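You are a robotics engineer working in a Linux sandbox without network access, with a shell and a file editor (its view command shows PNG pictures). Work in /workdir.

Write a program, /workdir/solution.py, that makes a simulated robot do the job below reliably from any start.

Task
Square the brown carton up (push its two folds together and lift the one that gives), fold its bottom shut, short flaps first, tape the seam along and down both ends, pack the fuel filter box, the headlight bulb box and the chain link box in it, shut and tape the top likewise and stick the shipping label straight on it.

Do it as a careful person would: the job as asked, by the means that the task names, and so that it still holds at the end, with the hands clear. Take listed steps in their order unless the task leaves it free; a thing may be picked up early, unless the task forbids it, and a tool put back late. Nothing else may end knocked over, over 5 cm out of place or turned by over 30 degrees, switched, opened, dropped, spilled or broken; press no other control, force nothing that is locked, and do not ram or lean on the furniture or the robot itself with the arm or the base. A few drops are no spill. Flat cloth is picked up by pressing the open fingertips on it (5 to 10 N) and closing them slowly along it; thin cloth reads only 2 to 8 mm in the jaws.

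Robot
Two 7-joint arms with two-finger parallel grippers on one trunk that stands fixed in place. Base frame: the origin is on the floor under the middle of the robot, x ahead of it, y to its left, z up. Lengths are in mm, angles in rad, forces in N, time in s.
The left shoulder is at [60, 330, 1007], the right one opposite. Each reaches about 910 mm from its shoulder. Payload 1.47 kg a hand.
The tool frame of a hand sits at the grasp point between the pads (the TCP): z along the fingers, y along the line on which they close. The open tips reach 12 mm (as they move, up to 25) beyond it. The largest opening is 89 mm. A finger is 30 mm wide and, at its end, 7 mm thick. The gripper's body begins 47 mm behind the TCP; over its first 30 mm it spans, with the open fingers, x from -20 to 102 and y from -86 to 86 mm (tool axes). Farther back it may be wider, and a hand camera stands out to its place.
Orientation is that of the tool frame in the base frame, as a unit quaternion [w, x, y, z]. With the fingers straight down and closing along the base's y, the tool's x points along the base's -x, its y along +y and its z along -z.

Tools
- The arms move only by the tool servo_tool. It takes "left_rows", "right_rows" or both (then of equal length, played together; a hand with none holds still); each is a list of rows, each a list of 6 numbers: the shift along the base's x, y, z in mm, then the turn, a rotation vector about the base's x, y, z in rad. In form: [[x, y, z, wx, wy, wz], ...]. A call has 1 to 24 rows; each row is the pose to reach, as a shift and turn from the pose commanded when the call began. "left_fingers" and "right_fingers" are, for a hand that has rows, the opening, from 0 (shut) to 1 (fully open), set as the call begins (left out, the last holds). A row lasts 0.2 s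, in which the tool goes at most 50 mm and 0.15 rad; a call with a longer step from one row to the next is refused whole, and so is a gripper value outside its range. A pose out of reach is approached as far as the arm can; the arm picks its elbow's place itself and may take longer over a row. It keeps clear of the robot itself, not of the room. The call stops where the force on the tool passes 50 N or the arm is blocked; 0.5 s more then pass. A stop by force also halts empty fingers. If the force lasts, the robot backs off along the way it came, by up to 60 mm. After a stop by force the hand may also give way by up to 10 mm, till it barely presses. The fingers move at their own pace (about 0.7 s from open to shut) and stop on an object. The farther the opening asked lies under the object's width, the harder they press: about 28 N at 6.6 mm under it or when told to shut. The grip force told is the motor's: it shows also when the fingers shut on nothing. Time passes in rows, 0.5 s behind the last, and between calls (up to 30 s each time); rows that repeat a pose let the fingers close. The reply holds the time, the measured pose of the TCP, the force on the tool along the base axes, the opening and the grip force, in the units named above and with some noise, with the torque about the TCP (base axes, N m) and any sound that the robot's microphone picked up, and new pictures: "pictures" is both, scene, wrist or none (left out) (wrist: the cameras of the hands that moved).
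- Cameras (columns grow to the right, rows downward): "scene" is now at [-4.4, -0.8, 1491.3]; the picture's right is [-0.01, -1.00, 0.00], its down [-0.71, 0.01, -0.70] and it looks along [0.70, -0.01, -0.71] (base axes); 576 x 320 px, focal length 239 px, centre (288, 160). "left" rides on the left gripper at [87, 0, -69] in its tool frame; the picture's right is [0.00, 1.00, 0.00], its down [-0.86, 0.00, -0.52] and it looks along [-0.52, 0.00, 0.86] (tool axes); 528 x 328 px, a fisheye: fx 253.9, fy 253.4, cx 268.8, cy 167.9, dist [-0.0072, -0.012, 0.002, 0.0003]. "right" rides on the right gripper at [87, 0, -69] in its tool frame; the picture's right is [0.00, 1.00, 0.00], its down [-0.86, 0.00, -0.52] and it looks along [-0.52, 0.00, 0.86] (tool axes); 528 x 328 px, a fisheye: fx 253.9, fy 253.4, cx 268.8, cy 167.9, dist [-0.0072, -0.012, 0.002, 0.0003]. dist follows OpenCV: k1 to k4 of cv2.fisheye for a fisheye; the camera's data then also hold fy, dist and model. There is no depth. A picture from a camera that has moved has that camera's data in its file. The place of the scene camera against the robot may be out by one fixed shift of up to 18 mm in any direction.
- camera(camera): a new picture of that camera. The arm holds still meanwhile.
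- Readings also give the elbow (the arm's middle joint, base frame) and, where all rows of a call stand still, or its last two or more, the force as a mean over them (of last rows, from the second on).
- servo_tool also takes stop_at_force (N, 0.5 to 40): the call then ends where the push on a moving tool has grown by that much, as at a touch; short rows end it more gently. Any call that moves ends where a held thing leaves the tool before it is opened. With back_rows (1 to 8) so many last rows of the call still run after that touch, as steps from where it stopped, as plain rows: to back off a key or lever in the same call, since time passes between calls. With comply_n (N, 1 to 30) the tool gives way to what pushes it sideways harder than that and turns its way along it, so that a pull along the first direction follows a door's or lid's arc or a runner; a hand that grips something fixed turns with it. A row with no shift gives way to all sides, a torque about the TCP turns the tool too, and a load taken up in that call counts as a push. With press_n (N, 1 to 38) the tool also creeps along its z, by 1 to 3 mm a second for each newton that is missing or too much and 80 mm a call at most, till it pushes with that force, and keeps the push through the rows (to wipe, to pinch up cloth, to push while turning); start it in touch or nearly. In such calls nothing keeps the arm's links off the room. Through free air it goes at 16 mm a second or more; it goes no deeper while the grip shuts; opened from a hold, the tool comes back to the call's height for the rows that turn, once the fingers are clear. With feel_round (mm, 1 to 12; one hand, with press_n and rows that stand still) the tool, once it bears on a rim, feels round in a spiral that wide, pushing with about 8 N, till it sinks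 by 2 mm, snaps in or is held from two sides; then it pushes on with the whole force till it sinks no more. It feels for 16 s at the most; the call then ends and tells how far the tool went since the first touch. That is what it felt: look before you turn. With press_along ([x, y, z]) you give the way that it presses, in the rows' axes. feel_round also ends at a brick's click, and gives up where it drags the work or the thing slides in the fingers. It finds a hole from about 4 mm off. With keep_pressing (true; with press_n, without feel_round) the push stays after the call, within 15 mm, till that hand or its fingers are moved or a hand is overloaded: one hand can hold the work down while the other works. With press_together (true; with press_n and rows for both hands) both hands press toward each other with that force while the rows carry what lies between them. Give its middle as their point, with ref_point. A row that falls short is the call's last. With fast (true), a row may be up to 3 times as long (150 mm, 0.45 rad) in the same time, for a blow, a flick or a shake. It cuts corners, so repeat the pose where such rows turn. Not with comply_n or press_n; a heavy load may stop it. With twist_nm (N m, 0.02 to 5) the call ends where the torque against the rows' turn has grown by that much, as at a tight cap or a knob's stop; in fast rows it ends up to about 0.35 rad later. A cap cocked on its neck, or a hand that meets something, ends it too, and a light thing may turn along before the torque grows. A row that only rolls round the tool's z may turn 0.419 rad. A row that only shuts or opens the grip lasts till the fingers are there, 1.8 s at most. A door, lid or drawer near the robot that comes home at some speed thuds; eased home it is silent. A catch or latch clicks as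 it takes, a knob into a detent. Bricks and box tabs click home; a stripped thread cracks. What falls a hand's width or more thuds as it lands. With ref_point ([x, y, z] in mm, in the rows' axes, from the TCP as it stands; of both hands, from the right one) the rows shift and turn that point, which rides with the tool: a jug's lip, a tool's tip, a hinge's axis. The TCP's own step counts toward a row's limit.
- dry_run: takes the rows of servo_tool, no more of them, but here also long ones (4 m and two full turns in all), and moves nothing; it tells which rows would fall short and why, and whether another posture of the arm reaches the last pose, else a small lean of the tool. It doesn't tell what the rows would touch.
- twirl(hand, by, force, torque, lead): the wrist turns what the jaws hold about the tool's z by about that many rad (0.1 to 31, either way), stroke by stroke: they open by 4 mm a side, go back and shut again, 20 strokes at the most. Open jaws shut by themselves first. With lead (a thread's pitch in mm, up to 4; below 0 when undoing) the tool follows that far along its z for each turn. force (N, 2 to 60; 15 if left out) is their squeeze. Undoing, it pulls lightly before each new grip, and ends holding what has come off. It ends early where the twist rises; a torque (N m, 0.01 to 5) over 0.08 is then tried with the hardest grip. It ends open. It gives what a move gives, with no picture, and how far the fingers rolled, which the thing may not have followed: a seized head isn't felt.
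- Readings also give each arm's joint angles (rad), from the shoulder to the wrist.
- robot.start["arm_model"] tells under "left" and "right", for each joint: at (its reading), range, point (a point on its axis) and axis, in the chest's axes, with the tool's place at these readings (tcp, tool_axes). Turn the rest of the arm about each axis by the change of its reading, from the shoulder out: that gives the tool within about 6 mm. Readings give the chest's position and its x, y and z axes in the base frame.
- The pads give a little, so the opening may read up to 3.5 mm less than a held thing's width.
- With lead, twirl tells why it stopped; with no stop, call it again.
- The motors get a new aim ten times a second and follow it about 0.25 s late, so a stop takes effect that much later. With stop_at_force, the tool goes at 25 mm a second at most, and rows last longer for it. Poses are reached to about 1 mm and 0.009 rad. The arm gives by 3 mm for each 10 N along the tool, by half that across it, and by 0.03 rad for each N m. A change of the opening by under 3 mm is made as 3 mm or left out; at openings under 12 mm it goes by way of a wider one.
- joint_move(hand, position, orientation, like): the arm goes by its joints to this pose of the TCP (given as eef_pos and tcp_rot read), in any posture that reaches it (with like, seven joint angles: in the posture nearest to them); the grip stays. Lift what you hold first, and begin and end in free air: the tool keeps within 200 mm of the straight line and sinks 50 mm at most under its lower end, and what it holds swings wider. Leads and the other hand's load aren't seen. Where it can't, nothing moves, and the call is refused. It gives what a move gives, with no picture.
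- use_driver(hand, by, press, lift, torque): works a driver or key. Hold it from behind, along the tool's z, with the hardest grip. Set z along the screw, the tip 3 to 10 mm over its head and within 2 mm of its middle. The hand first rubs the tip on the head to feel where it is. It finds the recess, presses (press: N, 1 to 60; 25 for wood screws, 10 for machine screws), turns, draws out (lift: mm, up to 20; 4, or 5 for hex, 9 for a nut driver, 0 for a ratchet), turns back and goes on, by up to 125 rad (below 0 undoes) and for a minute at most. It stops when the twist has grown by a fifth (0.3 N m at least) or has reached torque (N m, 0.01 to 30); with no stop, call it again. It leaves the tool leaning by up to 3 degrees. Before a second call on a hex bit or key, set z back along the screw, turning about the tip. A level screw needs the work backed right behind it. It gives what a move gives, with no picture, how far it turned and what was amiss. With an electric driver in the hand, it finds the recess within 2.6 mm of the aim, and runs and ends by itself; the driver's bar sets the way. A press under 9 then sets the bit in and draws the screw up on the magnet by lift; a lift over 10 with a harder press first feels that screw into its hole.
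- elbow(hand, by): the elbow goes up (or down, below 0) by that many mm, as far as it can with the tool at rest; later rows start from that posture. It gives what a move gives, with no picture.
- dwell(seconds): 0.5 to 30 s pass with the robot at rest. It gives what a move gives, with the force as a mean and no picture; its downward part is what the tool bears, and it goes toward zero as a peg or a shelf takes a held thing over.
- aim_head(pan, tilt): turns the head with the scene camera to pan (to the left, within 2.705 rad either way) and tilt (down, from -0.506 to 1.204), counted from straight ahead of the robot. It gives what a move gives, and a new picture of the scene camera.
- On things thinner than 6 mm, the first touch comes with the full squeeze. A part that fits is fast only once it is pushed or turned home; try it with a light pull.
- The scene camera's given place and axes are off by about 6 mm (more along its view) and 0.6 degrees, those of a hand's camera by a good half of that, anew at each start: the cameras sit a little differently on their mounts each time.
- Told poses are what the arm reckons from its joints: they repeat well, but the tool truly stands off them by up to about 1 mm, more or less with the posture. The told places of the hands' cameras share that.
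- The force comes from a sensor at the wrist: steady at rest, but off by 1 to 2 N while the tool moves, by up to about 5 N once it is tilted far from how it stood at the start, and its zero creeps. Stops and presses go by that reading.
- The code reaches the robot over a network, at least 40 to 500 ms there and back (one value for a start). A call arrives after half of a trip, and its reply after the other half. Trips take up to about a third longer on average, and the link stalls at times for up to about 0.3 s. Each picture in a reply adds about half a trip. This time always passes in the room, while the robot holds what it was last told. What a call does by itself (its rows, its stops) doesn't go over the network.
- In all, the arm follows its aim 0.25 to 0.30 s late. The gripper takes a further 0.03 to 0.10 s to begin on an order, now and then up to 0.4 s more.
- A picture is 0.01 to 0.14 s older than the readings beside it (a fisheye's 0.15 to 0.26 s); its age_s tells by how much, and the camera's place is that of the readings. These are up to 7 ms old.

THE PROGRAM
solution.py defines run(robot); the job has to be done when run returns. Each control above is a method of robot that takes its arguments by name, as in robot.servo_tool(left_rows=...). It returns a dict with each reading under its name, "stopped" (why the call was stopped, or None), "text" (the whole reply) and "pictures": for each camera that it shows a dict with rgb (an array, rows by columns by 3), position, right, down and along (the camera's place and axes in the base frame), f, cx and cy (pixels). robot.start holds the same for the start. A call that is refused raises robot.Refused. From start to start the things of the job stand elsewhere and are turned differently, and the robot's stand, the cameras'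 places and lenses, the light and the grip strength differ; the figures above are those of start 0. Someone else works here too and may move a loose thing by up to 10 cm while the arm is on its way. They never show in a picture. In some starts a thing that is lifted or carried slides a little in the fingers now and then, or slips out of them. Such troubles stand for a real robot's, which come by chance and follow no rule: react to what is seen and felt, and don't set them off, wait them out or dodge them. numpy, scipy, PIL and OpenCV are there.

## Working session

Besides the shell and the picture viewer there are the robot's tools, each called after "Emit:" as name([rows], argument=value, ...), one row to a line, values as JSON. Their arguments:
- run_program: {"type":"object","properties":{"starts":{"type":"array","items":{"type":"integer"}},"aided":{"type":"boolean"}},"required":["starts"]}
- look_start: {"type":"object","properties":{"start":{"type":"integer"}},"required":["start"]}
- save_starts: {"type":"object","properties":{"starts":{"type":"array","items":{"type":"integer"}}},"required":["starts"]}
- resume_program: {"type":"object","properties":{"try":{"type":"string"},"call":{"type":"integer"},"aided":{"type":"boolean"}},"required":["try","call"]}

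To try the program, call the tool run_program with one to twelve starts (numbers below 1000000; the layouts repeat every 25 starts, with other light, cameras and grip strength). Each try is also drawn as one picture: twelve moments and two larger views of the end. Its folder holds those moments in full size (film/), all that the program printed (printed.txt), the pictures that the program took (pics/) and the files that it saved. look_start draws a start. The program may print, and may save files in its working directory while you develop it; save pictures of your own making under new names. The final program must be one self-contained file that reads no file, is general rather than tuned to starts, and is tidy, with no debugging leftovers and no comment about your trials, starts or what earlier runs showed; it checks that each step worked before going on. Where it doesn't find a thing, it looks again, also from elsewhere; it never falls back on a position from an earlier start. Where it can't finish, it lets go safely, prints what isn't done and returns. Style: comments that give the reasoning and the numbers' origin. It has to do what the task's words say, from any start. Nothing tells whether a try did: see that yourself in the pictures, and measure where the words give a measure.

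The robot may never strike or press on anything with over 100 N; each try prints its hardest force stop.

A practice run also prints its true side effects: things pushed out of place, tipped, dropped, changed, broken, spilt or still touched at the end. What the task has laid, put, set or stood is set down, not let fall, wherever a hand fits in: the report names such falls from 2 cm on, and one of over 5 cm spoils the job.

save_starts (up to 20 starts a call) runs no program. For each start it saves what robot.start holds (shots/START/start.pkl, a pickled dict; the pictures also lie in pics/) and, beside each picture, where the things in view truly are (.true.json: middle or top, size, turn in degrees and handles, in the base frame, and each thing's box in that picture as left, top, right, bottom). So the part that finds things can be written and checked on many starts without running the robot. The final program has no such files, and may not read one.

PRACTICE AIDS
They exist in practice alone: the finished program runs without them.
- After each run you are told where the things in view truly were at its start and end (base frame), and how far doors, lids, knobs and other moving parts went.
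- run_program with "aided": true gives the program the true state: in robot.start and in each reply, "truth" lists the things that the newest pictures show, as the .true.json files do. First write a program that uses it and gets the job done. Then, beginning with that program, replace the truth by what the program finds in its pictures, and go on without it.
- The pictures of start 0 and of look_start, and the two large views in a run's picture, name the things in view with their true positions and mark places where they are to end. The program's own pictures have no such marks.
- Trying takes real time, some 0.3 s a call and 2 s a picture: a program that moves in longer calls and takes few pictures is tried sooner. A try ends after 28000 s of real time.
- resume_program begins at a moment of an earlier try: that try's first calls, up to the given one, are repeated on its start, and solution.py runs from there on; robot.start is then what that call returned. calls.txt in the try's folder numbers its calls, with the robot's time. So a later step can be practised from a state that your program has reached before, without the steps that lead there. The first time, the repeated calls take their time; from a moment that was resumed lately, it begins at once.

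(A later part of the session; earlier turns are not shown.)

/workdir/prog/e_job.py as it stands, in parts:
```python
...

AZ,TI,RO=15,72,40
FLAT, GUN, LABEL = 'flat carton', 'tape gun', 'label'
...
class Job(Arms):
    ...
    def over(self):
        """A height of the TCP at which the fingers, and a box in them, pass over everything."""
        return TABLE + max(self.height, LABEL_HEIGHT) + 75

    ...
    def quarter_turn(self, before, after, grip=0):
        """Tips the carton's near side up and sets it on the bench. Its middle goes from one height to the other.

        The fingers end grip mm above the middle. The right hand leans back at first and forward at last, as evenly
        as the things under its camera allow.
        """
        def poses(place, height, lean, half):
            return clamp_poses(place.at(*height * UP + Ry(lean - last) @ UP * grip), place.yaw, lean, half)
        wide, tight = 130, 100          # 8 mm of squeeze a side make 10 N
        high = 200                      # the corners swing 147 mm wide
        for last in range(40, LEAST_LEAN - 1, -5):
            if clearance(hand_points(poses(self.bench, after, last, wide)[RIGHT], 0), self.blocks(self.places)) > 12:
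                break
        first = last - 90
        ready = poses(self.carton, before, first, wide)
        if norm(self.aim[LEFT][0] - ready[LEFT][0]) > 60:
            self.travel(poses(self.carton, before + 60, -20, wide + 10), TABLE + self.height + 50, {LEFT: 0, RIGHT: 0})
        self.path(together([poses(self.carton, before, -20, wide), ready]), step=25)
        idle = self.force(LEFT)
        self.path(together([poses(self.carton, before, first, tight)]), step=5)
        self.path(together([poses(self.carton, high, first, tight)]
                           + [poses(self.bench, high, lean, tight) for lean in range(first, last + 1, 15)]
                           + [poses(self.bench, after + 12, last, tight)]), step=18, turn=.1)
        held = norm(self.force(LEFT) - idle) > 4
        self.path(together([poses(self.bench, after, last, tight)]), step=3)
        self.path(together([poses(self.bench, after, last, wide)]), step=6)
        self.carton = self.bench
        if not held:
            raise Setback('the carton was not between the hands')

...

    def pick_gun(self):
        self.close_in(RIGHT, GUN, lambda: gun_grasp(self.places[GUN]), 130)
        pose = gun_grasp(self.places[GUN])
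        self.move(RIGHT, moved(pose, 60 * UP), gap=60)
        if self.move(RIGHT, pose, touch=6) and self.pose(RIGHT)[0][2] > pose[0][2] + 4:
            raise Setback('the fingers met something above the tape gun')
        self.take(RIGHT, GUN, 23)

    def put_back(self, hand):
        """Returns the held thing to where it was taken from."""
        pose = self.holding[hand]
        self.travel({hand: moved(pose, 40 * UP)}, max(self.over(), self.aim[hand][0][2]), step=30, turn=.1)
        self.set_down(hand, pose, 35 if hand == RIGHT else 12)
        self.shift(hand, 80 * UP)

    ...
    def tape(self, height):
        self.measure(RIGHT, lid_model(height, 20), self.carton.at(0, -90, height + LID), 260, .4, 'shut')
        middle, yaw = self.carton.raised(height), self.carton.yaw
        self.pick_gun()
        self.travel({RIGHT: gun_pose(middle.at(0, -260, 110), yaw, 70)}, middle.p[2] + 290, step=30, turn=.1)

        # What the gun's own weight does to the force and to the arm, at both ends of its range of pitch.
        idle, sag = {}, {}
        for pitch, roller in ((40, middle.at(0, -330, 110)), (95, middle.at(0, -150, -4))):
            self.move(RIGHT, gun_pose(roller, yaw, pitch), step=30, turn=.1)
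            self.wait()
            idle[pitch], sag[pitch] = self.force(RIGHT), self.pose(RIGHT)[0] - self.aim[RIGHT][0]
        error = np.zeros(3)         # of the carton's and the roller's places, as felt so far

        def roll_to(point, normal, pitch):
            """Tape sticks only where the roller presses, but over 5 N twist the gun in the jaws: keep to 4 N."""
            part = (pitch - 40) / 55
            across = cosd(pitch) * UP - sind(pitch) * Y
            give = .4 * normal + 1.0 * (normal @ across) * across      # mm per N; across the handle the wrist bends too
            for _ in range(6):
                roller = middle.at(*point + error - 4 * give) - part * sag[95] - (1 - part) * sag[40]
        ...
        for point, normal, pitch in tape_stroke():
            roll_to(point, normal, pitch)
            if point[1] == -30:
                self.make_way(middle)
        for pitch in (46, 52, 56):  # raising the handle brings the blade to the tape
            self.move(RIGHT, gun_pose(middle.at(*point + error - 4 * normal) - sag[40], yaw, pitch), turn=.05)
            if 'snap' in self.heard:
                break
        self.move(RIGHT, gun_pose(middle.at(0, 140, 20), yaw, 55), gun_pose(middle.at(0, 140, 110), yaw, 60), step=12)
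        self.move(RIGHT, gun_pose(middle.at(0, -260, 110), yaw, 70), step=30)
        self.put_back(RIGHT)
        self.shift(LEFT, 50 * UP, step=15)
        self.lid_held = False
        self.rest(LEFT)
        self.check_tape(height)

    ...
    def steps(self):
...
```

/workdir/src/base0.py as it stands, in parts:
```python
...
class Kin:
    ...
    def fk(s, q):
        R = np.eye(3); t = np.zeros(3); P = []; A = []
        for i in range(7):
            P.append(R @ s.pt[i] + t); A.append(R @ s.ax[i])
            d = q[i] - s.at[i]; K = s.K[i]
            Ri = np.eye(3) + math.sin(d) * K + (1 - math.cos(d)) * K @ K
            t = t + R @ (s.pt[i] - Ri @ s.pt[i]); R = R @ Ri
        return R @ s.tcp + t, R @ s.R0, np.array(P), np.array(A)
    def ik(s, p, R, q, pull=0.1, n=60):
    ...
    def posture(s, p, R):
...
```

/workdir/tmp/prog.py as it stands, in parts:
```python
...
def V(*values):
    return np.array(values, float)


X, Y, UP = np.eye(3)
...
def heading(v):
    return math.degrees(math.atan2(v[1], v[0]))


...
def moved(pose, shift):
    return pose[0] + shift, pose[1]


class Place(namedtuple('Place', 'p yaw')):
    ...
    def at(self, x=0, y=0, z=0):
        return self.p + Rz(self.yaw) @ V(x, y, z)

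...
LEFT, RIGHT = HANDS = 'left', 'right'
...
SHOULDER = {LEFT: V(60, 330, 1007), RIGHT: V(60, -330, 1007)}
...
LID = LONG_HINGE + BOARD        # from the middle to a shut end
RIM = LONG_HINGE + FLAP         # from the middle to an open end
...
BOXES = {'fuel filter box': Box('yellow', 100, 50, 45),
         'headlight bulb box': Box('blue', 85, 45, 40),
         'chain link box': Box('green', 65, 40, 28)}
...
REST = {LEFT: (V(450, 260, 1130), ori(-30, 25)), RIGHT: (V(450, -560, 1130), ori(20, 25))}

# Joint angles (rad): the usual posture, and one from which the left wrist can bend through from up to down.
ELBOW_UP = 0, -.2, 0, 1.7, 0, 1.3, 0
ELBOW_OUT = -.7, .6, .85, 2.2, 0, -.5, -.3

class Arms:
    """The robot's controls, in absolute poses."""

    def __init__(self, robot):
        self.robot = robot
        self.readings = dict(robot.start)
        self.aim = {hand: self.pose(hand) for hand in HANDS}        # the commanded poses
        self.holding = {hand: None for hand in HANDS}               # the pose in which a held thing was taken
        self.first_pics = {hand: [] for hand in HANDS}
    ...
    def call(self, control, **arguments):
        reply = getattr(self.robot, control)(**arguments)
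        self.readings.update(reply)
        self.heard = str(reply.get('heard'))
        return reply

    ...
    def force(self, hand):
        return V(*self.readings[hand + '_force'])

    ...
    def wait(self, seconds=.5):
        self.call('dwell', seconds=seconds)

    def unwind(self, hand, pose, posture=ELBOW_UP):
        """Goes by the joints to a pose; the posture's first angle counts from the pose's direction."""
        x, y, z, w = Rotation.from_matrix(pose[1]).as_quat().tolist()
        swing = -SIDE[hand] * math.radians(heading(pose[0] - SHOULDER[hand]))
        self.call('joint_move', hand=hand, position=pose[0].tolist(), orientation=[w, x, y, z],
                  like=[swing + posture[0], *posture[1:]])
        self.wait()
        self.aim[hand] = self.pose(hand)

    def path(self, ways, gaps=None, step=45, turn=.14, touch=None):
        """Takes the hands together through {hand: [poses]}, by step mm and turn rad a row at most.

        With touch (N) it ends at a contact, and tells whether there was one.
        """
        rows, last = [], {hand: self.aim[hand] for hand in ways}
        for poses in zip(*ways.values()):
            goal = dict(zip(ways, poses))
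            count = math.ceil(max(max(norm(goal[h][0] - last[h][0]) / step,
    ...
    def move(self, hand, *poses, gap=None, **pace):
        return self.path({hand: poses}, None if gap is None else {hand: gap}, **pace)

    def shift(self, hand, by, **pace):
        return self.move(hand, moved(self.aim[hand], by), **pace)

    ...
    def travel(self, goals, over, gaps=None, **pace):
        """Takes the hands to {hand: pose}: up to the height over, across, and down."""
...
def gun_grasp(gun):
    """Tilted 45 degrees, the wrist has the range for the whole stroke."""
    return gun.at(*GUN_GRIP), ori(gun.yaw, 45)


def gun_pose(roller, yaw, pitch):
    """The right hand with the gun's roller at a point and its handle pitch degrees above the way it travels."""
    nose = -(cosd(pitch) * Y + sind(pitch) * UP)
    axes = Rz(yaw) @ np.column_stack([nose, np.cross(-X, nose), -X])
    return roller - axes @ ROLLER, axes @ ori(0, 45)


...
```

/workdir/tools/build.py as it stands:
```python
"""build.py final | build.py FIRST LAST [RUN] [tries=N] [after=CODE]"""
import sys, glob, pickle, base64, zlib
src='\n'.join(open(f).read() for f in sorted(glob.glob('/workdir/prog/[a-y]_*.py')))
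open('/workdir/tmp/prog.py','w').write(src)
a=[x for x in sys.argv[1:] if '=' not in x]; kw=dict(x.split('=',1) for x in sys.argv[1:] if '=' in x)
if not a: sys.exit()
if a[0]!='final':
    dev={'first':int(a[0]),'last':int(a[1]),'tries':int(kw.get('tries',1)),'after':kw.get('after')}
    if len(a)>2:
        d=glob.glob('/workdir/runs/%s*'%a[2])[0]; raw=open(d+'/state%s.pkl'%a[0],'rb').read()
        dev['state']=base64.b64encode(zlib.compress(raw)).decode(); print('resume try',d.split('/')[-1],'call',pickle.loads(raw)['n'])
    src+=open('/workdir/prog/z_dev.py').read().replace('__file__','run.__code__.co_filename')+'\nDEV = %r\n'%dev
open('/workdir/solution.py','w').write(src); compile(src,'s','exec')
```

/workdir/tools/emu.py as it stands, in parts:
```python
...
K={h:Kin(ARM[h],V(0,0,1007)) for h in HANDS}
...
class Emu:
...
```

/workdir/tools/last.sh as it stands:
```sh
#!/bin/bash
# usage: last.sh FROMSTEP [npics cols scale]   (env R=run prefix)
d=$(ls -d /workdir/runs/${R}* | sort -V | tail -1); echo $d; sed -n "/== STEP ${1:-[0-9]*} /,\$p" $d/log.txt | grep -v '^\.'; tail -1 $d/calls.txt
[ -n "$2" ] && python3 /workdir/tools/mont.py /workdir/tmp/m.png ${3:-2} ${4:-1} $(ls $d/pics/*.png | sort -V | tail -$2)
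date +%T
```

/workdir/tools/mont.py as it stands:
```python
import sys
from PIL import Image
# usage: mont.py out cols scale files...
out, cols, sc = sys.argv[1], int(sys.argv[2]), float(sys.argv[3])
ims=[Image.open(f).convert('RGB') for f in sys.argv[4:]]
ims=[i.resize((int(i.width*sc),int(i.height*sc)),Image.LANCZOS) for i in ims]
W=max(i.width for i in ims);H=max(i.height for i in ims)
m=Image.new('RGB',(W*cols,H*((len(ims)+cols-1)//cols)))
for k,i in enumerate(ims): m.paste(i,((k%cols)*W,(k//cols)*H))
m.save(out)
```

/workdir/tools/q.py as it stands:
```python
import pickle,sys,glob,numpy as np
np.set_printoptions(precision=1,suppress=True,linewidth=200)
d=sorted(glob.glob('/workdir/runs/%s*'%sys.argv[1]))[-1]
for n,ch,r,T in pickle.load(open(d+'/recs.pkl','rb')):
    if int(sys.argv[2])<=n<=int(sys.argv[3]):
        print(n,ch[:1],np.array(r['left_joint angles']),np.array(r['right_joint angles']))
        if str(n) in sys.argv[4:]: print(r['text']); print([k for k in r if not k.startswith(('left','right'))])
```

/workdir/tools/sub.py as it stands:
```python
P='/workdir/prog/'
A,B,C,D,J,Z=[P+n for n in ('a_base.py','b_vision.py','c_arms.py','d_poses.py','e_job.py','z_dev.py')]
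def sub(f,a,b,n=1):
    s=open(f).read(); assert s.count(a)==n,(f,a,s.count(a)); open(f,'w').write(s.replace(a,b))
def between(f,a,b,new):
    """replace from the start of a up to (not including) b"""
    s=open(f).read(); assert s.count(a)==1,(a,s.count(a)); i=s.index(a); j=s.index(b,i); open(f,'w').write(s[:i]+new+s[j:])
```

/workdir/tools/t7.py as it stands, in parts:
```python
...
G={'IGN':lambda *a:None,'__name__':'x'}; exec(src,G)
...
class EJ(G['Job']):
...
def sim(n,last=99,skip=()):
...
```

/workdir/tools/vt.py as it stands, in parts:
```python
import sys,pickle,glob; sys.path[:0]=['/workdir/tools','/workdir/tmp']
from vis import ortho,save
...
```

```bash
cd /workdir && python3 - <<'E'
import sys; sys.path[:0]=['/workdir/tools']
from sub import *
sub(J,"    def pick_gun(self):\n","""    def pick_gun(self):
        hover = moved(gun_grasp(self.places[GUN]), 200 * UP)
        self.travel({RIGHT: hover}, self.over())
        self.unwind(RIGHT, hover, ELBOW_OUT)
""")
E
python3 tools/build.py; cd tools; cat > t9.py <<'E'
"""stage tests from cached states"""
from t7 import *
import os,copy
def pk(v):
    if isinstance(v, dict): return {k: pk(x) for k, x in v.items()}
    return ('Place', v.p, v.yaw) if isinstance(v, G['Place']) else v
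def up_(v):
    if isinstance(v, dict): return {k: up_(x) for k, x in v.items()}
    return G['Place'](v[1], v[2]) if isinstance(v, tuple) and len(v) == 3 and isinstance(v[0], str) else v
def fresh():
    return EJ(Emu({h:K[h].ik(*REST[h],ELBOW_UP,pull=0)[0] for h in HANDS}))
def cache():
    S={}
    for n in range(25):
        for last in (1,2):
            j=sim(n,last)[1]; S[n,last]=pk({k:j.__dict__[k] for k in ('places','carton','height','near_edge','left_edge','bench')})
    pickle.dump(S,open('/workdir/tmp/states.pkl','wb'))
if not os.path.exists('/workdir/tmp/states.pkl'): cache()
S=pickle.load(open('/workdir/tmp/states.pkl','rb'))
def stage(n,steps,after=2,height=None,drop=()):
    j=fresh(); j.__dict__.update(up_(S[n,after])); j.notes={}
    if height: j.height=height
    for d in drop: j.places.pop(d)
    for i in steps:
        try: j.steps()[i][1]()
        except G['Setback'] as e: j.notes[str(e),'ERR']=(-999,'')
    return j
def worst(j,key):
    l=[(v[0],k,v[1]) for k,v in j.notes.items() if k[1].startswith(key)]
    return min(l) if l else None
def show(w): return '-' if not w else '%s %s %.2g %s'%(*w[1],w[0],w[2])
E
python3 - <<'E'
from t9 import *
print([(n,round(S[n,2]['places'][GUN][2]),S[n,2]['places'][GUN][1][:2].round().tolist(),S[n,2]['bench'][1][:2].tolist()) for n in range(25)])
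for eo in ((-.3,.2,.4,2.,0,.8,-1),(-.7,.6,.85,2.2,0,.8,-1),(-1,.9,1.1,2.2,0,.8,-1)):
    G['ELBOW_OUT']=eo; print(eo)
    for n in (0,2,4,7,9,12):
        j=stage(n,(9,10),height=LID+RIM,drop=BOXES)
        q=np.array([t[0][RIGHT] for t in j.robot.trace])
        print(n,q.min(0),q.max(0),show(worst(j,'ERR')),show(worst(j,'arms')),show(worst(j,'rlink')))
E
```

```text
P:fuel P:fuel P:fuel P:head P:chai P:fuel P:fuel P:fuel P:chai P:head P:fuel P:fuel P:fuel P:fuel P:fuel P:fuel P:fuel P:fuel P:fuel P:fuel [(0, 23, [587.0, -616.0], [540.0, -170.0]), (1, 11, [549.0, -595.0], [500.0, -190.0]), (2, 10, [469.0, -609.0], [500.0, -180.0]), (3, 15, [579.0, -581.0], [540.0, -170.0]), (4, 4, [494.0, -504.0], [500.0, -180.0]), (5, -5, [523.0, -590.0], [500.0, -210.0]), (6, 13, [455.0, -556.0], [490.0, -190.0]), (7, 10, [569.0, -709.0], [540.0, -170.0]), (8, 16, [483.0, -637.0], [500.0, -200.0]), (9, 1, [466.0, -664.0], [490.0, -180.0]), (10, -2, [533.0, -688.0], [500.0, -180.0]), (11, 10, [569.0, -659.0], [540.0, -170.0]), (12, 21, [518.0, -664.0], [500.0, -180.0]), (13, 10, [469.0, -609.0], [500.0, -180.0]), (14, 10, [569.0, -609.0], [540.0, -170.0]), (15, -6, [516.0, -583.0], [500.0, -180.0]), (16, 10, [519.0, -659.0], [500.0, -180.0]), (17, 11, [515.0, -703.0], [490.0, -200.0]), (18, -10, [482.0, -538.0], [500.0, -180.0]), (19, 5, [483.0, -679.0], [440.0, -240.0]), (20, 10, [519.0, -609.0], [500.0, -180.0]), (21, 27, [475.0, -539.0], [470.0, -180.0]), (22, 6, [443.0, -658.0], [460.0, -230.0]), (23, 18, [528.0, -570.0], [500.0, -180.0]), (24, 2, [472.0, -575.0], [450.0, -210.0])]
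(-0.3, 0.2, 0.4, 2.0, 0, 0.8, -1)
0 [-1.  -0.5 -0.6  1.3 -1.3  0.2 -3. ] [0.7 0.7 0.6 2.6 1.4 1.7 0.4] - hold_lid:1051 arms -4.4 13,13 -
2 [-1.1 -0.7 -0.6  1.5 -1.3  0.3 -3. ] [0.6 0.6 0.8 2.7 1.6 1.8 0.4] - hold_lid:1051 arms -4.3 13,13 -
4 [-0.8 -0.7 -0.6  1.5 -1.3  0.2 -3. ] [0.6 0.6 0.8 2.7 2.  1.8 0.4] - hold_lid:1051 arms -4.3 13,13 -
7 [-1.2 -0.5 -0.6  1.3 -1.3  0.2 -3. ] [0.7 0.7 0.6 2.6 1.5 1.7 0.4] - hold_lid:1051 arms -4.4 13,13 -
9 [-1.2 -0.8 -0.6  1.5 -1.3  0.3 -3. ] [0.6 0.6 0.8 2.7 1.7 1.8 0.4] - hold_lid:1051 arms -4.3 13,13 -
12 [-1.2 -0.7 -0.7  1.5 -1.3  0.3 -3. ] [0.6 0.6 0.8 2.7 1.4 1.8 0.4] - hold_lid:1051 arms -4.3 13,13 -
(-0.7, 0.6, 0.85, 2.2, 0, 0.8, -1)
0 [-1.9 -0.5 -0.6  1.3 -1.3  0.2 -3. ] [0.7 0.8 1.4 2.6 1.4 1.7 0.4] - hold_lid:1051 arms -4.4 13,13 -
2 [-2.1 -0.8 -0.6  1.5 -1.3  0.2 -3. ] [0.6 0.6 1.3 2.7 1.6 1.8 0.4] - hold_lid:1051 arms -4.3 13,13 -
4 [-3.  -0.6 -0.5  1.5 -1.3 -0.4 -2.8] [0.1 0.9 3.  2.7 2.1 1.5 0.4] - hold_lid:1051 arms -4.3 13,13 -
7 [-1.9 -0.5 -0.6  1.3 -1.3  0.2 -3. ] [0.7 0.8 1.3 2.6 1.5 1.7 0.4] - hold_lid:1051 arms -4.4 13,13 -
9 [-2.2 -0.8 -0.6  1.5 -1.3  0.  -3. ] [0.6 0.7 1.5 2.7 1.7 1.8 0.4] - hold_lid:1051 arms -4.3 13,13 -
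12 [-2.2 -0.7 -0.7  1.5 -1.3  0.3 -3. ] [0.6 0.7 1.5 2.7 1.4 1.8 0.4] - hold_lid:1051 arms -4.3 13,13 -
(-1, 0.9, 1.1, 2.2, 0, 0.8, -1)
0 [-2.3 -0.6 -0.5  1.3 -1.5  0.2 -2.6] [-0.   0.9  2.8  2.5  0.9  1.4  0.4] - hold_lid:1051 arms -4.4 13,13 -
2 [-2.7 -0.6 -0.6  1.5 -1.4 -0.  -2.7] [0.1 0.9 3.  2.6 0.9 1.5 0.4] - hold_lid:1051 arms -4.3 13,13 -
4 [-2.9 -0.6 -0.5  1.5 -1.4 -0.4 -2.7] [0.1 0.9 3.  2.6 0.9 1.5 0.4] - hold_lid:1051 arms -4.3 13,13 -
7 [-2.4 -0.6 -0.5  1.3 -1.5  0.2 -2.7] [-0.   0.9  2.9  2.5  0.9  1.5  0.4] - hold_lid:1051 arms -4.4 13,13 -
9 [-2.7 -0.7 -0.6  1.5 -1.4 -0.1 -2.7] [0.1 1.  3.  2.7 1.  1.6 0.4] - hold_lid:1051 arms -4.3 13,13 -
12 [-2.5 -0.6 -0.5  1.5 -1.4  0.3 -2.7] [0.1 0.9 3.  2.6 1.  1.5 0.4] - hold_lid:1051 arms -4.3 13,13 -
```

```bash
cd /workdir && python3 - <<'E'
import sys; sys.path[:0]=['/workdir/tools']
from sub import *
sub(J,"""        hover = moved(gun_grasp(self.places[GUN]), 200 * UP)
        self.travel({RIGHT: hover}, self.over())
        self.unwind(RIGHT, hover, ELBOW_OUT)
""","")
between(J,"        self.travel({RIGHT: gun_pose(middle.at(0, -260, 110), yaw, 70)}","        error = np.zeros(3)","""        beside = gun_pose(middle.at(0, -340, 110), yaw, 40)
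        self.shift(RIGHT, (beside[0][2] - self.aim[RIGHT][0][2]) * UP, step=30)
        self.unwind(RIGHT, beside, GUN_POSTURE)

        # What the gun's own weight does to the force and to the arm, at both ends of its range of pitch.
        idle, sag = {}, {}
        for pitch, pose in ((40, beside), (95, gun_pose(middle.at(0, -150, -4), yaw, 95))):
            self.move(RIGHT, pose, step=30, turn=.1)
            self.wait()
            idle[pitch], sag[pitch] = self.force(RIGHT), self.pose(RIGHT)[0] - pose[0]
""")
sub(J,"""gun_pose(middle.at(0, 140, 110), yaw, 60), step=12)
        self.move(RIGHT, gun_pose(middle.at(0, -260, 110), yaw, 70), step=30)""","""gun_pose(middle.at(0, 140, 120), yaw, 55), step=12)
        self.move(RIGHT, gun_pose(middle.at(0, -280, 120), yaw, 55), step=30)""")
between(C,"# Joint angles (rad)","class Arms","""# Joint angles (rad): the usual posture, and one with the elbow back and out that leaves the last joint range for taping.
ELBOW_UP = 0, -.2, 0, 1.7, 0, 1.3, 0
GUN_POSTURE = .7, -.7, -.3, 2.4, -1.2, 1, -2.6


""")
sub(J,"AZ,TI,RO=15,72,40","AZ,TI,RO=20,72,50")
E
python3 tools/build.py; cd tools; python3 - <<'E'
from t9 import *
for eo in ((.7, -.7, -.3, 2.4, -1.2, 1, -2.6),(1, -.7, -.5, 2.4, -1.4, 1, -2.5)):
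    G['GUN_POSTURE']=eo; print(eo)
    for n in (0,2,19,21,22):
      for st,h in (((3,4),2*RIM),((9,10),LID+RIM)):
        j=stage(n,st,height=h,drop=BOXES)
        j.notes={k:v for k,v in j.notes.items() if not k[0].startswith(('fold','hold_lid'))}
        q=np.array([t[0][RIGHT] for t in j.robot.trace])
        print(n,q.min(0),q.max(0),show(worst(j,'ERR')),show(worst(j,'arms')),show(worst(j,'rlink')),show(worst(j,'llink')),show(worst(j,'lJ')))
E
```

```text
(0.7, -0.7, -0.3, 2.4, -1.2, 1, -2.6)
0 [-1.4 -1.1 -0.9 -0.  -3.  -1.6 -3. ] [1.5 1.3 2.5 2.4 1.3 1.6 0.4] put_back:1068 ERR -7.5e+02 r[-1.   0.9  2.3  0.2 -3.  -1.6 -3. ] make_way:1083 arms 3.9 13,13 - - -
0 [-1.2 -1.3 -3.  -0.  -3.  -1.6 -3. ] [2.9 0.6 0.6 2.5 1.3 1.5 0.4] put_back:1068 ERR -5.8e+02 r[ 2.7 -0.8 -1.2  0.1 -3.  -1.6 -3. ] make_way:1083 arms 3.8 13,13 - - -
2 [-1.2 -1.3 -3.  -0.  -3.  -1.6 -3. ] [2.8 0.5 0.5 2.5 1.6 1.7 0.3] put_back:1068 ERR -3.4e+02 r[ 2.7 -1.1 -3.  -0.  -3.  -1.6 -3. ] make_way:1083 arms 2.4 13,13 - - -
2 [-1.7 -0.9 -2.5  0.4 -3.  -1.6 -3. ] [2.3 0.5 1.3 2.6 1.6 1.6 0.4] put_back:1068 ERR -4.5e+02 r[ 1.9 -0.6 -1.7  0.6 -3.  -1.6 -3. ] make_way:1083 arms 2.4 13,13 - - -
19 [-1.2 -1.4 -3.  -0.  -3.  -1.6 -3. ] [2.7 0.4 0.5 2.6 1.6 1.7 0.1] put_back:1068 ERR -5.6e+02 r[ 1.7 -0.8 -1.   0.1 -3.  -1.6 -3. ] make_way:1083 arms -0.27 13,13 - - -
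19 [-1.1 -1.5 -3.  -0.  -3.  -1.6 -3. ] [2.7 0.5 0.4 2.8 1.6 1.6 0.2] set_down:838 ERR -3.2e+02 r[ 2.7 -1.3 -3.  -0.  -3.  -1.6 -3. ] make_way:1083 arms -0.28 13,13 - - -
21 [-2.2 -1.4 -2.4  0.4 -3.  -1.6 -3. ] [2.5 0.5 1.9 2.6 1.5 1.8 0.3] put_back:1068 ERR -5.1e+02 r[ 2.  -0.6 -1.4  0.6 -3.  -1.6 -3. ] put_back:1068 arms -6.7 13,5 put_back:1068 rlink 7.3  - -
21 [-1.  -1.3 -2.1  1.4 -3.  -1.  -3. ] [1.9 0.5 0.5 2.7 1.5 1.7 0.4] put_back:1070 ERR -3.5e+02 r[ 1.  -0.  -1.2  2.5 -3.   0.2 -3. ] make_way:1083 arms 1.6 13,13 - - -
22 [-1.1 -1.5 -3.  -0.  -3.  -1.6 -3. ] [2.7 0.4 0.4 2.6 1.6 2.  0.2] set_down:838 ERR -3.3e+02 r[ 2.7 -1.3 -3.  -0.  -3.  -1.6 -3. ] make_way:1083 arms 0.5 13,13 - - -
22 [-1.1 -1.3 -3.  -0.  -3.  -1.6 -3. ] [2.7 0.4 0.4 2.7 1.6 1.6 0.2] set_down:838 ERR -3.3e+02 r[ 2.7 -1.3 -3.  -0.  -3.  -1.6 -3. ] make_way:1083 arms 0.41 13,13 - - -
(1, -0.7, -0.5, 2.4, -1.4, 1, -2.5)
0 [-1.4 -0.9 -1.  -0.  -3.  -1.6 -3. ] [1.3 1.3 2.5 2.4 1.3 1.6 0.4] put_back:1068 ERR -7.5e+02 r[-1.   0.9  2.3  0.2 -3.  -1.6 -3. ] make_way:1083 arms 3.9 13,13 - - -
0 [-1.2 -1.3 -3.  -0.  -3.  -1.6 -3. ] [2.9 0.6 0.6 2.5 1.3 1.4 0.4] put_back:1068 ERR -5.8e+02 r[ 2.7 -0.8 -1.2  0.1 -3.  -1.6 -3. ] make_way:1083 arms 3.8 13,13 - - -
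2 [-1.2 -1.3 -3.  -0.  -3.  -1.6 -3. ] [2.8 0.5 0.4 2.5 1.6 1.7 0.3] put_back:1068 ERR -3.4e+02 r[ 2.7 -1.1 -3.  -0.  -3.  -1.6 -3. ] make_way:1083 arms 2.4 13,13 - - -
2 [-1.7 -1.2 -2.5  0.4 -3.  -1.6 -3. ] [2.3 0.5 1.3 2.6 1.6 1.5 0.4] put_back:1068 ERR -4.5e+02 r[ 1.9 -0.6 -1.7  0.6 -3.  -1.6 -3. ] make_way:1083 arms 2.4 13,13 - - -
19 [-1.  -1.4 -3.  -0.  -3.  -1.6 -3. ] [2.7 0.4 0.3 2.6 1.6 1.7 0.1] put_back:1068 ERR -5.6e+02 r[ 1.7 -0.8 -1.   0.1 -3.  -1.6 -3. ] make_way:1083 arms -0.27 13,13 - - -
19 [-1.  -1.3 -3.  -0.  -3.  -1.6 -3. ] [2.7 0.5 0.4 2.7 1.6 1.6 0.2] set_down:838 ERR -3.2e+02 r[ 2.7 -1.3 -3.  -0.  -3.  -1.6 -3. ] make_way:1083 arms -0.28 13,13 - - -
21 [-2.2 -1.2 -2.4  0.4 -3.  -1.6 -3. ] [2.5 0.4 1.9 2.6 1.5 1.7 0.3] put_back:1068 ERR -4.1e+02 r[ 2.1 -0.7 -1.3  0.5 -3.  -1.6 -3. ] make_way:1083 arms 1.7 13,13 - - -
21 [-1.  -1.3 -2.2  1.4 -3.  -1.  -3. ] [1.9 0.5 0.5 2.7 1.5 1.6 0.4] set_down:834 ERR -3.4e+02 r[ 1.5  0.  -1.7  2.3 -3.   0.  -3. ] rest:513 arms -5.2 13,5 - - -
22 [-1.2 -1.5 -3.  -0.  -3.  -1.6 -3. ] [2.7 0.4 0.3 2.5 1.6 2.  0.2] set_down:838 ERR -3.3e+02 r[ 2.7 -1.3 -3.  -0.  -3.  -1.6 -3. ] make_way:1083 arms 0.5 13,13 - - -
22 [-1.1 -1.4 -3.  -0.  -3.  -1.6 -3. ] [2.7 0.4 0.4 2.7 1.6 1.6 0.2] set_down:838 ERR -3.3e+02 r[ 2.7 -1.3 -3.  -0.  -3.  -1.6 -3. ] make_way:1083 arms 0.41 13,13 - - -
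```

```bash
cd /workdir && python3 - <<'E'
import sys; sys.path[:0]=['/workdir/tools']
from sub import *
sub(J,"""        self.travel({hand: moved(pose, 40 * UP)}, max(self.over(), self.aim[hand][0][2]), step=30, turn=.1)
""","""        self.unwind(hand, moved(pose, (self.aim[hand][0][2] - pose[0][2]) * UP))
        self.move(hand, moved(pose, 40 * UP), step=30)
""")
E
python3 tools/build.py; cd tools; python3 - <<'E'
from t9 import *
for eo in ((.7, -.7, -.3, 2.4, -1.2, 1, -2.6),(1, -.7, -.5, 2.4, -1.4, 1, -2.5)):
    G['GUN_POSTURE']=eo; print(eo)
    for n in (0,2,19,21):
      for st,h in (((3,4),2*RIM),((9,10),LID+RIM)):
        j=stage(n,st,height=h,drop=BOXES)
        j.notes={k:v for k,v in j.notes.items() if not k[0].startswith(('fold','hold_lid'))}
        q=np.array([t[0][RIGHT] for t in j.robot.trace])
        print(n,q.min(0),q.max(0),show(worst(j,'ERR')),show(worst(j,'arms')),show(worst(j,'rlink')),show(worst(j,'llink')),show(worst(j,'lJ')))
E
```

```text
(0.7, -0.7, -0.3, 2.4, -1.2, 1, -2.6)
0 [-0.5 -0.7 -0.8  1.1 -1.3  0.6 -2.8] [1.1 0.6 0.4 2.4 1.3 1.6 0.4] - make_way:1084 arms 3.9 13,13 - - -
0 [-0.5 -0.7 -0.9  1.3 -1.4  0.3 -2.6] [1.1 0.6 0.5 2.5 1.3 1.5 0.4] - make_way:1084 arms 3.8 13,13 - - -
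2 [-0.4 -0.9 -0.7  1.2 -1.3  0.6 -2.8] [1.  0.5 0.4 2.5 1.6 1.7 0.3] - make_way:1084 arms 2.4 13,13 - - -
2 [-0.3 -0.9 -0.9  1.5 -1.4  0.5 -2.6] [1.1 0.5 0.4 2.6 1.6 1.6 0.4] - make_way:1084 arms 2.4 13,13 - - -
19 [-0.6 -1.2 -0.8  1.6 -1.3  0.6 -3. ] [0.8 0.4 0.5 2.6 1.6 1.7 0.1] - make_way:1084 arms -0.27 13,13 - - -
19 [-0.5 -1.2 -0.9  1.8 -1.4  0.5 -2.8] [0.8 0.5 0.4 2.8 1.6 1.6 0.2] - make_way:1084 arms -0.28 13,13 - - -
21 [-0.3 -1.  -0.8  1.3 -1.3  0.7 -2.8] [1.  0.4 0.4 2.6 1.5 1.8 0.3] - make_way:1084 arms 1.7 13,13 - - -
21 [-0.3 -1.  -0.8  1.5 -1.4  0.6 -2.7] [1.  0.5 0.5 2.7 1.5 1.7 0.4] - make_way:1084 arms 1.6 13,13 - - -
(1, -0.7, -0.5, 2.4, -1.4, 1, -2.5)
0 [-0.5 -0.9 -0.9  1.1 -1.4  0.7 -2.7] [1.3 0.6 0.4 2.4 1.3 1.6 0.4] - make_way:1084 arms 3.9 13,13 - - -
0 [-0.5 -0.8 -1.   1.3 -1.5  0.5 -2.5] [1.3 0.6 0.5 2.5 1.3 1.4 0.4] - make_way:1084 arms 3.8 13,13 - - -
2 [-0.4 -1.  -0.8  1.2 -1.4  0.6 -2.7] [1.2 0.5 0.4 2.5 1.6 1.6 0.3] - make_way:1084 arms 2.4 13,13 - - -
2 [-0.3 -1.  -1.   1.5 -1.5  0.5 -2.6] [1.3 0.5 0.4 2.6 1.6 1.5 0.4] - make_way:1084 arms 2.4 13,13 - - -
19 [-0.6 -1.3 -0.8  1.6 -1.4  0.6 -2.9] [1.  0.4 0.3 2.6 1.6 1.7 0.1] - make_way:1084 arms -0.27 13,13 - - -
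19 [-0.5 -1.3 -0.9  1.8 -1.5  0.5 -2.8] [1.  0.5 0.4 2.7 1.6 1.6 0.2] - make_way:1084 arms -0.28 13,13 - - -
21 [-0.3 -1.2 -0.8  1.3 -1.4  0.7 -2.7] [1.2 0.4 0.4 2.5 1.5 1.7 0.3] - make_way:1084 arms 1.7 13,13 - - -
21 [-0.3 -1.2 -0.9  1.5 -1.5  0.6 -2.6] [1.2 0.5 0.5 2.7 1.5 1.6 0.4] - make_way:1084 arms 1.6 13,13 - - -
```

```bash
cd /workdir && python3 - <<'E'
import sys; sys.path[:0]=['/workdir/tools']
from sub import *
sub(C,"GUN_POSTURE = .7, -.7, -.3, 2.4, -1.2, 1, -2.6","GUN_POSTURE = .9, -.7, -.45, 2.4, -1.3, 1, -2.5")
sub(J,"        first = last - 90\n","        first = last - 96               # the carton lags a little\n")
sub(J,"range(first, last + 1, 15)","range(first, last + 1, 16)")
E
python3 tools/build.py 4 5 043
```

```text
resume try 043_start2 call 86
```

Emit:
resume_program(try="043_start2", call=86, aided=true)

```text
start 2: the program ran to its end; ended at 219 s after 13 calls; force stops 0; side effects: lot carton back bottom is still touched; lot carton front bottom is still touched; lot gun is still touched; picture: runs/044_start2/film.png
truly, at the start (base frame, mm): brown carton middle [550.0, -185.0, 802.0], turned -90.0 degrees; fuel filter box middle [477.0, 179.0, 822.0], turned -147.0 degrees; brown carton inside top [508.0, -185.0, 878.0], turned -90.0 degrees; headlight bulb box middle [433.0, 63.0, 820.0], turned -59.0 degrees; chain link box middle [627.0, 164.0, 814.0], turned -51.0 degrees; shipping label middle [622.0, 40.0, 875.0], turned -90.0 degrees; brown carton left bottom flap middle [468.0, -155.0, 808.0], turned to 0.0 degrees (shut 90.0, open 0.0); brown carton front bottom flap middle [464.0, -185.0, 802.0], turned to 0.0 degrees (shut 90.0, open 0.0); brown carton back bottom flap middle [464.0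, -335.0, 811.0], turned to 0.0 degrees (shut 90.0, open 0.0); brown carton left wall middle [550.0, -155.0, 808.0], turned to 2.0 degrees (shut 90.0, open 0.0); brown carton back wall middle [550.0, -335.0, 811.0], turned to 178.0 degrees (shut 90.0, open 0.0); brown carton left top flap middle [632.0, -155.0, 808.0], turned to 0.0 degrees (shut 90.0, open 0.0); label stand middle [640.0, 40.0, 837.0], turned -90.0 degrees; brown carton front top flap middle [636.0, -185.0, 802.0], turned to 0.0 degrees (shut 90.0, open 0.0); brown carton back top flap middle [636.0, -335.0, 811.0], turned to 0.0 degrees (shut 90.0, open 0.0)
truly, at the end (base frame, mm): brown carton middle [426.0, -177.0, 924.0], turned -91.0 degrees; fuel filter box middle [477.0, 179.0, 822.0], turned -147.0 degrees; brown carton inside top [503.0, -178.0, 966.0], turned -91.0 degrees; headlight bulb box middle [433.0, 63.0, 820.0], turned -59.0 degrees; chain link box middle [627.0, 164.0, 814.0], turned -51.0 degrees; shipping label middle [622.0, 40.0, 875.0], turned -90.0 degrees; brown carton left bottom flap middle [503.0, -112.0, 968.0], turned to 90.0 degrees (shut 90.0, open 0.0); brown carton left wall middle [505.0, -74.0, 924.0], turned to 87.8 degrees (shut 90.0, open 0.0); brown carton front bottom flap middle [465.0, -177.0, 972.0], turned to 90.3 degrees (shut 90.0, open 0.0); red tape gun middle [560.0, -575.0, 1184.0], turned 10.0 degrees; brown carton back bottom flap middle [542.0, -185.0, 972.0], turned to 90.3 degrees (shut 90.0, open 0.0); brown carton back wall middle [580.0, -185.0, 924.0], turned to 92.2 degrees (shut 90.0, open 0.0); brown carton right bottom flap middle [503.0, -250.0, 968.0], turned to 90.0 degrees (shut 90.0, open 0.0); brown carton left top flap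 middle [505.0, -74.0, 841.0], turned to 0.0 degrees (shut 90.0, open 0.0); brown carton front top flap middle [426.0, -177.0, 838.0], turned to -1.2 degrees (shut 90.0, open 0.0); brown carton back top flap middle [578.0, -185.0, 838.0], turned to 2.1 degrees (shut 90.0, open 0.0)
truly, parts that move: brown carton left bottom flap turns from 90 (shut) to 0 (open) degrees: 0 at the start, 0 to 90 on the way, 90 at the end; brown carton front bottom flap turns from 90 (shut) to 0 (open) degrees: 0 at the start, 0 to 90.3 on the way, 90.3 at the end; brown carton back bottom flap turns from 90 (shut) to 0 (open) degrees: 0 at the start, 0 to 90.3 on the way, 90.3 at the end; brown carton left wall turns from 90 (shut) to 0 (open) degrees: 2 at the start, 2 to 89.6 on the way, 87.8 at the end; brown carton back wall turns from 90 (shut) to 0 (open) degrees: 178 at the start, 90.4 to 178 on the way, 92.2 at the end; brown carton left top flap turns from 90 (shut) to 0 (open) degrees: 0 at the start, 0 to 0 on the way, 0 at the end; brown carton front top flap turns from 90 (shut) to 0 (open) degrees: 0 at the start, -1.2 to 1.7 on the way, -1.2 at the end; brown carton back top flap turns from 90 (shut) to 0 (open) degrees: 0 at the start, -0.9 to 2.1 on the way, 2.1 at the end
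SETBACK tape the bottom it found no way there; nothing moved
```

```bash
cd /workdir && tools/last.sh 4 | sed 's/l\[F[^]]*\]//; s/[bflr]bf90 //g' | tail -n +26
```

```text
(no output)
```

```bash
cd /workdir && cat runs/044_start2/log.txt | cut -c1-200; python3 tools/q.py 044 96 99 97; cd tools; python3 - <<'E'
from emu import *
b=gun_pose(V(502,-179-340,924+110),-1.2,40); print(b[0])
sw=math.radians(heading(b[0]-SHOULDER[RIGHT])); print(sw)
q1,e=K[RIGHT].ik(*b,[sw+GUN_POSTURE[0],*GUN_POSTURE[1:]],pull=0); print(q1,e)
recs={n:r for n,c,r,T in pickle.load(open('/workdir/runs/044_start2/recs.pkl','rb'))}
q0=V(*recs[97]['right_joint angles'])
for t in np.linspace(0,1,6):
    p,R,P,A=K[RIGHT].fk(q0+(q1-q0)*t); print(p,P[3])
E
```

```text
== STEP 4 tape the bottom call 86 195s
. 87 measure:729 trav  l[F -1,-0,15] R[441,-270,1141|F -0.4,0.1,0.3|g89] bbf90 btf2 fbf90 lbf90 lw88 rbf90 C 426,-177,924 y-91 t90  
. 88 measure:729 wait  l[F -1,-1,15]   
. 89 measure:729 pict  l[F -1,-1,15] R[442,-270,1142|F -0.4,-0.1,0.3|g89]   
 # match carton 0.70 502.3,-179.4 -1.2 moved 1.5,1.4
. 90 close_in:783 trav  l[F -1,-1,15] R[504,-603,963|F -0.9,-0.1,1.0|g89]   
. 91 close_in:784 wait  l[F -1,-1,14]   
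. 92 close_in:784 pict  l[F -1,-1,14] R[504,-602,963|F -1.0,-0.2,1.1|g89]   
 # match tape gun 0.89 469.9,-607.0 10.2 moved 0.5,1.6
 93 pick_gun:1060   l[F -1,-0,15] R[504,-601,893|F -1.1,-0.2,1.1|g60]   
 94 pick_gun:1061   l[F -1,-0,14] R[504,-601,833|F -1.0,-0.2,1.0|g60]   
 95 take:824 grip  l[F -1,-1,14] R[504,-601,833|F -0.7,-0.8,3.1|g22]   
 96 take:829   l[F -1,-0,15] R[504,-601,913|F -1.0,-0.3,-3.2|g22]   
 97 tape:1093   l[F -0,-1,14] R[504,-600,1189|F -1.2,-0.1,-3.0|g22]   
!! SETBACK tape the bottom it found no way there; nothing moved
 99 dev:0   l[F -0,-1,14]   
96 ['take:829'] [ 0.7  0.2 -0.1  1.9  1.   0.8 -1.6] [ 0.5  0.1 -1.2  2.3  1.4  0.7 -1.9]
97 ['tape:1093'] [ 0.7  0.2 -0.1  1.9  1.   0.8 -1.6] [ 0.2 -0.3 -0.8  1.9  0.4  0.9 -1. ]
clock: 218.2
left_eef_pos: [502.4, -105.9, 1000.2]
left_tcp_rot: [0.272, 0.652, -0.651, 0.279]
left_force: [-0.3, -1.1, 13.9]
left_ft_torque: [-0.09, 0.1, -0.04]
left_finger_gap: 48.5
left_gripper_force: 1.9
left_joint angles: [0.698, 0.216, -0.084, 1.89, 1.007, 0.775, -1.609]
left_elbow: [150.1, 260.0, 1282.1]
right_eef_pos: [503.7, -600.5, 1188.9]
right_tcp_rot: [-0.033, 0.921, 0.081, 0.38]
right_force: [-1.2, -0.1, -3.0]
right_ft_torque: [-0.15, 0.33, -0.01]
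right_finger_gap: 22.1
right_gripper_force: 27.8
right_joint angles: [0.159, -0.339, -0.766, 1.93, 0.391, 0.93, -0.974]
right_elbow: [5.0, -375.9, 1296.0]
right joints allow a turn about the tool's z of: [4.189, -2.967]
chest position: [-0.2, 0.1, 1007.1]
chest axes: [[1.0, 0.0, 0.0002], [0.0, 1.0, 0.0001], [-0.0002, -0.0001, 1.0]]
head pan, tilt: [0.003, 0.878]
['stopped', 'text', 'clock', 'chest position', 'chest axes', 'head pan, tilt', 'taken']
99 ['dev:0'] [ 0.7  0.2 -0.1  1.9  1.   0.8 -1.6] [ 0.2 -0.3 -0.8  1.9  0.4  0.9 -1. ]
[ 501.3 -385.4 1189.1]
-0.12494588400309264
[ 0.7 -0.7 -0.4  2.4 -1.4  1.1 -2.7] 6.266467142379035e-13
[ 504.  -599.8 1188.9] [   4.7 -375.7 1295.9]
[ 502.2 -535.5 1150.3] [  -8.2 -383.9 1291.7]
[ 494.7 -490.4 1128. ] [ -19.7 -395.4 1286.3]
[ 491.5 -458.2 1126.1] [ -29.2 -410.  1279.5]
[ 495.6 -427.3 1146.8] [ -36.  -427.4 1271.4]
[ 501.3 -385.4 1189.1] [ -39.7 -446.9 1262. ]
```

```bash
cd /workdir && python3 - <<'E'
import sys; sys.path[:0]=['/workdir/tools']
from sub import *
sub(J,"""        self.unwind(hand, moved(pose, (self.aim[hand][0][2] - pose[0][2]) * UP))
        self.move(hand, moved(pose, 40 * UP), step=30)
""","""        self.move(hand, moved(pose, (self.aim[hand][0][2] - pose[0][2]) * UP), moved(pose, 40 * UP), step=30, turn=.1)
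""")
sub(J,"""        self.unwind(RIGHT, beside, GUN_POSTURE)
""","""        self.move(RIGHT, beside, step=30, turn=.1)
        self.unwind(RIGHT, beside, GUN_POSTURE)
""")
sub(J,"gun_pose(middle.at(0, -280, 120), yaw, 55), step=30)","gun_pose(middle.at(0, -220, 120), yaw, 55), beside, step=30)")
between(C,"        self.call('joint_move'","    def path(","""        try:
            self.call('joint_move', hand=hand, position=pose[0].tolist(), orientation=[w, x, y, z],
                      like=[swing + posture[0], *posture[1:]])
            self.wait()
            self.aim[hand] = self.pose(hand)
        except self.robot.Refused:
            self.move(hand, pose)

""")
E
python3 tools/build.py; cd tools; python3 - <<'E'
from t9 import *
for n in (0,2,4,5,7,18,19,21,22):
      for st,h in (((3,4),2*RIM),((9,10),LID+RIM)):
        j=stage(n,st,height=h,drop=BOXES)
        j.notes={k:v for k,v in j.notes.items() if not k[0].startswith(('fold','hold_lid'))}
        q=np.array([t[0][RIGHT] for t in j.robot.trace])
        print(n,q.min(0),q.max(0),show(worst(j,'ERR')),show(worst(j,'rJ')),show(worst(j,'rlink')),show(worst(j,'llink')),show(worst(j,'lJ')))
E
cd ..; python3 tools/build.py 4 5 043
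```

```text
0 [-1.  -1.3 -2.7 -0.  -3.  -1.6 -3. ] [2.9 0.6 0.5 2.4 2.  1.6 0.5] put_back:1071 ERR -6.9e+02 r[ 2.3 -0.9 -0.6  0.4 -3.  -1.6 -3. ] put_back:1071 rJ5 0.05  - - -
0 [-1.3 -1.3 -2.7 -0.  -3.  -1.6 -3. ] [2.9 0.6 1.2 2.5 3.  1.5 0.4] put_back:1071 ERR -3.8e+02 r[ 2.9 -1.  -2.6 -0.  -3.  -1.6 -3. ] put_back:1071 rJ5 0.05  - - -
2 [-1.2 -1.3 -3.  -0.  -3.  -1.6 -3. ] [2.8 0.4 0.9 2.6 1.6 1.6 2. ] put_back:1071 ERR -3.4e+02 r[ 2.7 -1.1 -3.  -0.  -3.  -1.6 -3. ] put_back:1071 rJ3 0.05  - - -
2 [-1.7 -1.  -2.1  1.4 -3.  -1.  -3. ] [1.7 0.5 1.3 2.6 1.8 1.5 0.9] set_down:841 ERR -2.9e+02 r[-1.7  0.2  1.3  2.2 -3.   0.  -3. ] put_back:1071 rJ5 0.05  - - -
4 [-1.8 -1.2 -2.1  1.2 -3.  -1.1 -3. ] [2.  0.4 1.7 2.6 2.  1.6 2.1] set_down:841 ERR -2.3e+02 r[-1.3  0.1  1.   2.3 -3.   0.1 -3. ] put_back:1071 rJ5 0.05  - - -
4 [-1.8 -1.  -1.6  1.5 -3.  -0.8 -3. ] [1.4 0.5 1.7 2.6 2.  1.5 0.7] set_down:841 ERR -2.3e+02 r[-1.3  0.1  1.   2.3 -3.   0.1 -3. ] put_back:1071 rJ5 0.05  - - -
5 [-1.5 -1.3 -3.  -0.  -3.  -1.6 -3. ] [2.7 0.3 0.9 2.5 1.9 1.7 2. ] set_down:837 ERR -2.6e+02 r[ 2.7 -1.3 -3.  -0.  -3.  -1.6 -3. ] put_back:1071 rJ3 0.05  - - -
5 [-1.2 -1.2 -2.8  1.3 -3.  -0.9 -3. ] [2.7 0.4 1.  2.6 1.9 1.5 1.9] put_back:1073 ERR -2.7e+02 r[ 2.7 -0.1 -2.7  2.1 -3.  -0.2 -3. ] put_back:1071 rJ5 0.05  - - -
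7 [-1.4 -1.3 -3.  -0.  -3.  -1.6 -3. ] [2.8 0.6 1.  2.4 1.3 1.6 2.1] put_back:1071 ERR -7e+02 r[ 2.  -1.  -0.5  0.6 -3.  -1.5 -3. ] put_back:1071 rJ3 0.05  - - -
7 [-1.3 -1.3 -3.  -0.  -3.  -1.6 -3. ] [2.8 0.6 1.2 2.5 3.  1.5 0.4] set_down:837 ERR -3.7e+02 r[ 2.7 -1.3 -3.  -0.  -3.  -1.3 -3. ] put_back:1071 rJ3 0.05  - - -
18 [-1.5 -1.2 -3.   1.2 -3.  -1.1 -3. ] [2.7 0.4 0.9 2.5 2.2 1.6 2.1] set_down:841 ERR -1.9e+02 r[ 2.1 -0.2 -2.5  2.3 -3.   0.1 -3. ] put_back:1071 rJ3 0.05  - - -
18 [-1.3 -1.3 -3.   1.5 -3.  -0.8 -3. ] [2.7 0.5 1.  2.7 2.2 1.5 2.1] set_down:837 ERR -2e+02 r[-1.2  0.1  0.8  2.3 -3.   0.1 -3. ] put_back:1071 rJ3 0.05  - - -
19 [-1.3 -1.3 -3.  -0.  -3.  -1.6 -3. ] [2.7 0.4 0.7 2.6 1.6 1.7 1.9] put_back:1071 ERR -3.3e+02 r[ 2.4 -0.7 -2.7  0.3 -3.  -1.6 -3. ] put_back:1071 rJ3 0.05  - - -
19 [-0.9 -1.3 -3.  -0.  -3.  -1.6 -3. ] [2.7 0.5 0.4 2.7 1.9 1.6 0.7] set_down:841 ERR -3.2e+02 r[ 2.7 -1.3 -3.  -0.  -3.  -1.6 -3. ] put_back:1071 rJ3 0.05  - - -
21 [-2.1 -1.4 -2.2  0.2 -3.  -1.6 -3. ] [2.6 0.4 1.9 2.6 1.5 1.7 2. ] put_back:1071 ERR -4.1e+02 r[ 2.1 -0.6 -1.4  0.5 -3.  -1.6 -3. ] put_back:1071 rJ5 0.05  - - -
21 [-3.  -1.1 -1.8  1.5 -3.  -1.  -3. ] [1.5 0.5 2.8 2.7 3.  1.6 0.4] set_down:837 ERR -3.5e+02 r[-1.7 -0.   1.5  2.3 -3.   0.  -3. ] put_back:1071 rJ5 0.05  - - -
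22 [-1.2 -1.3 -3.  -0.  -3.  -1.6 -3. ] [2.7 0.4 0.8 2.6 1.6 1.7 1.9] set_down:841 ERR -3.3e+02 r[ 2.7 -1.3 -3.  -0.  -3.  -1.6 -3. ] put_back:1071 rJ3 0.05  - - -
22 [-2.  -1.2 -1.9  1.3 -3.  -1.  -3. ] [1.6 0.4 1.4 2.7 1.9 1.6 0.7] set_down:841 ERR -3.1e+02 r[-2.   0.2  1.4  2.2 -3.  -0.  -3. ] put_back:1071 rJ5 0.05  - - -
resume try 043_start2 call 86
```

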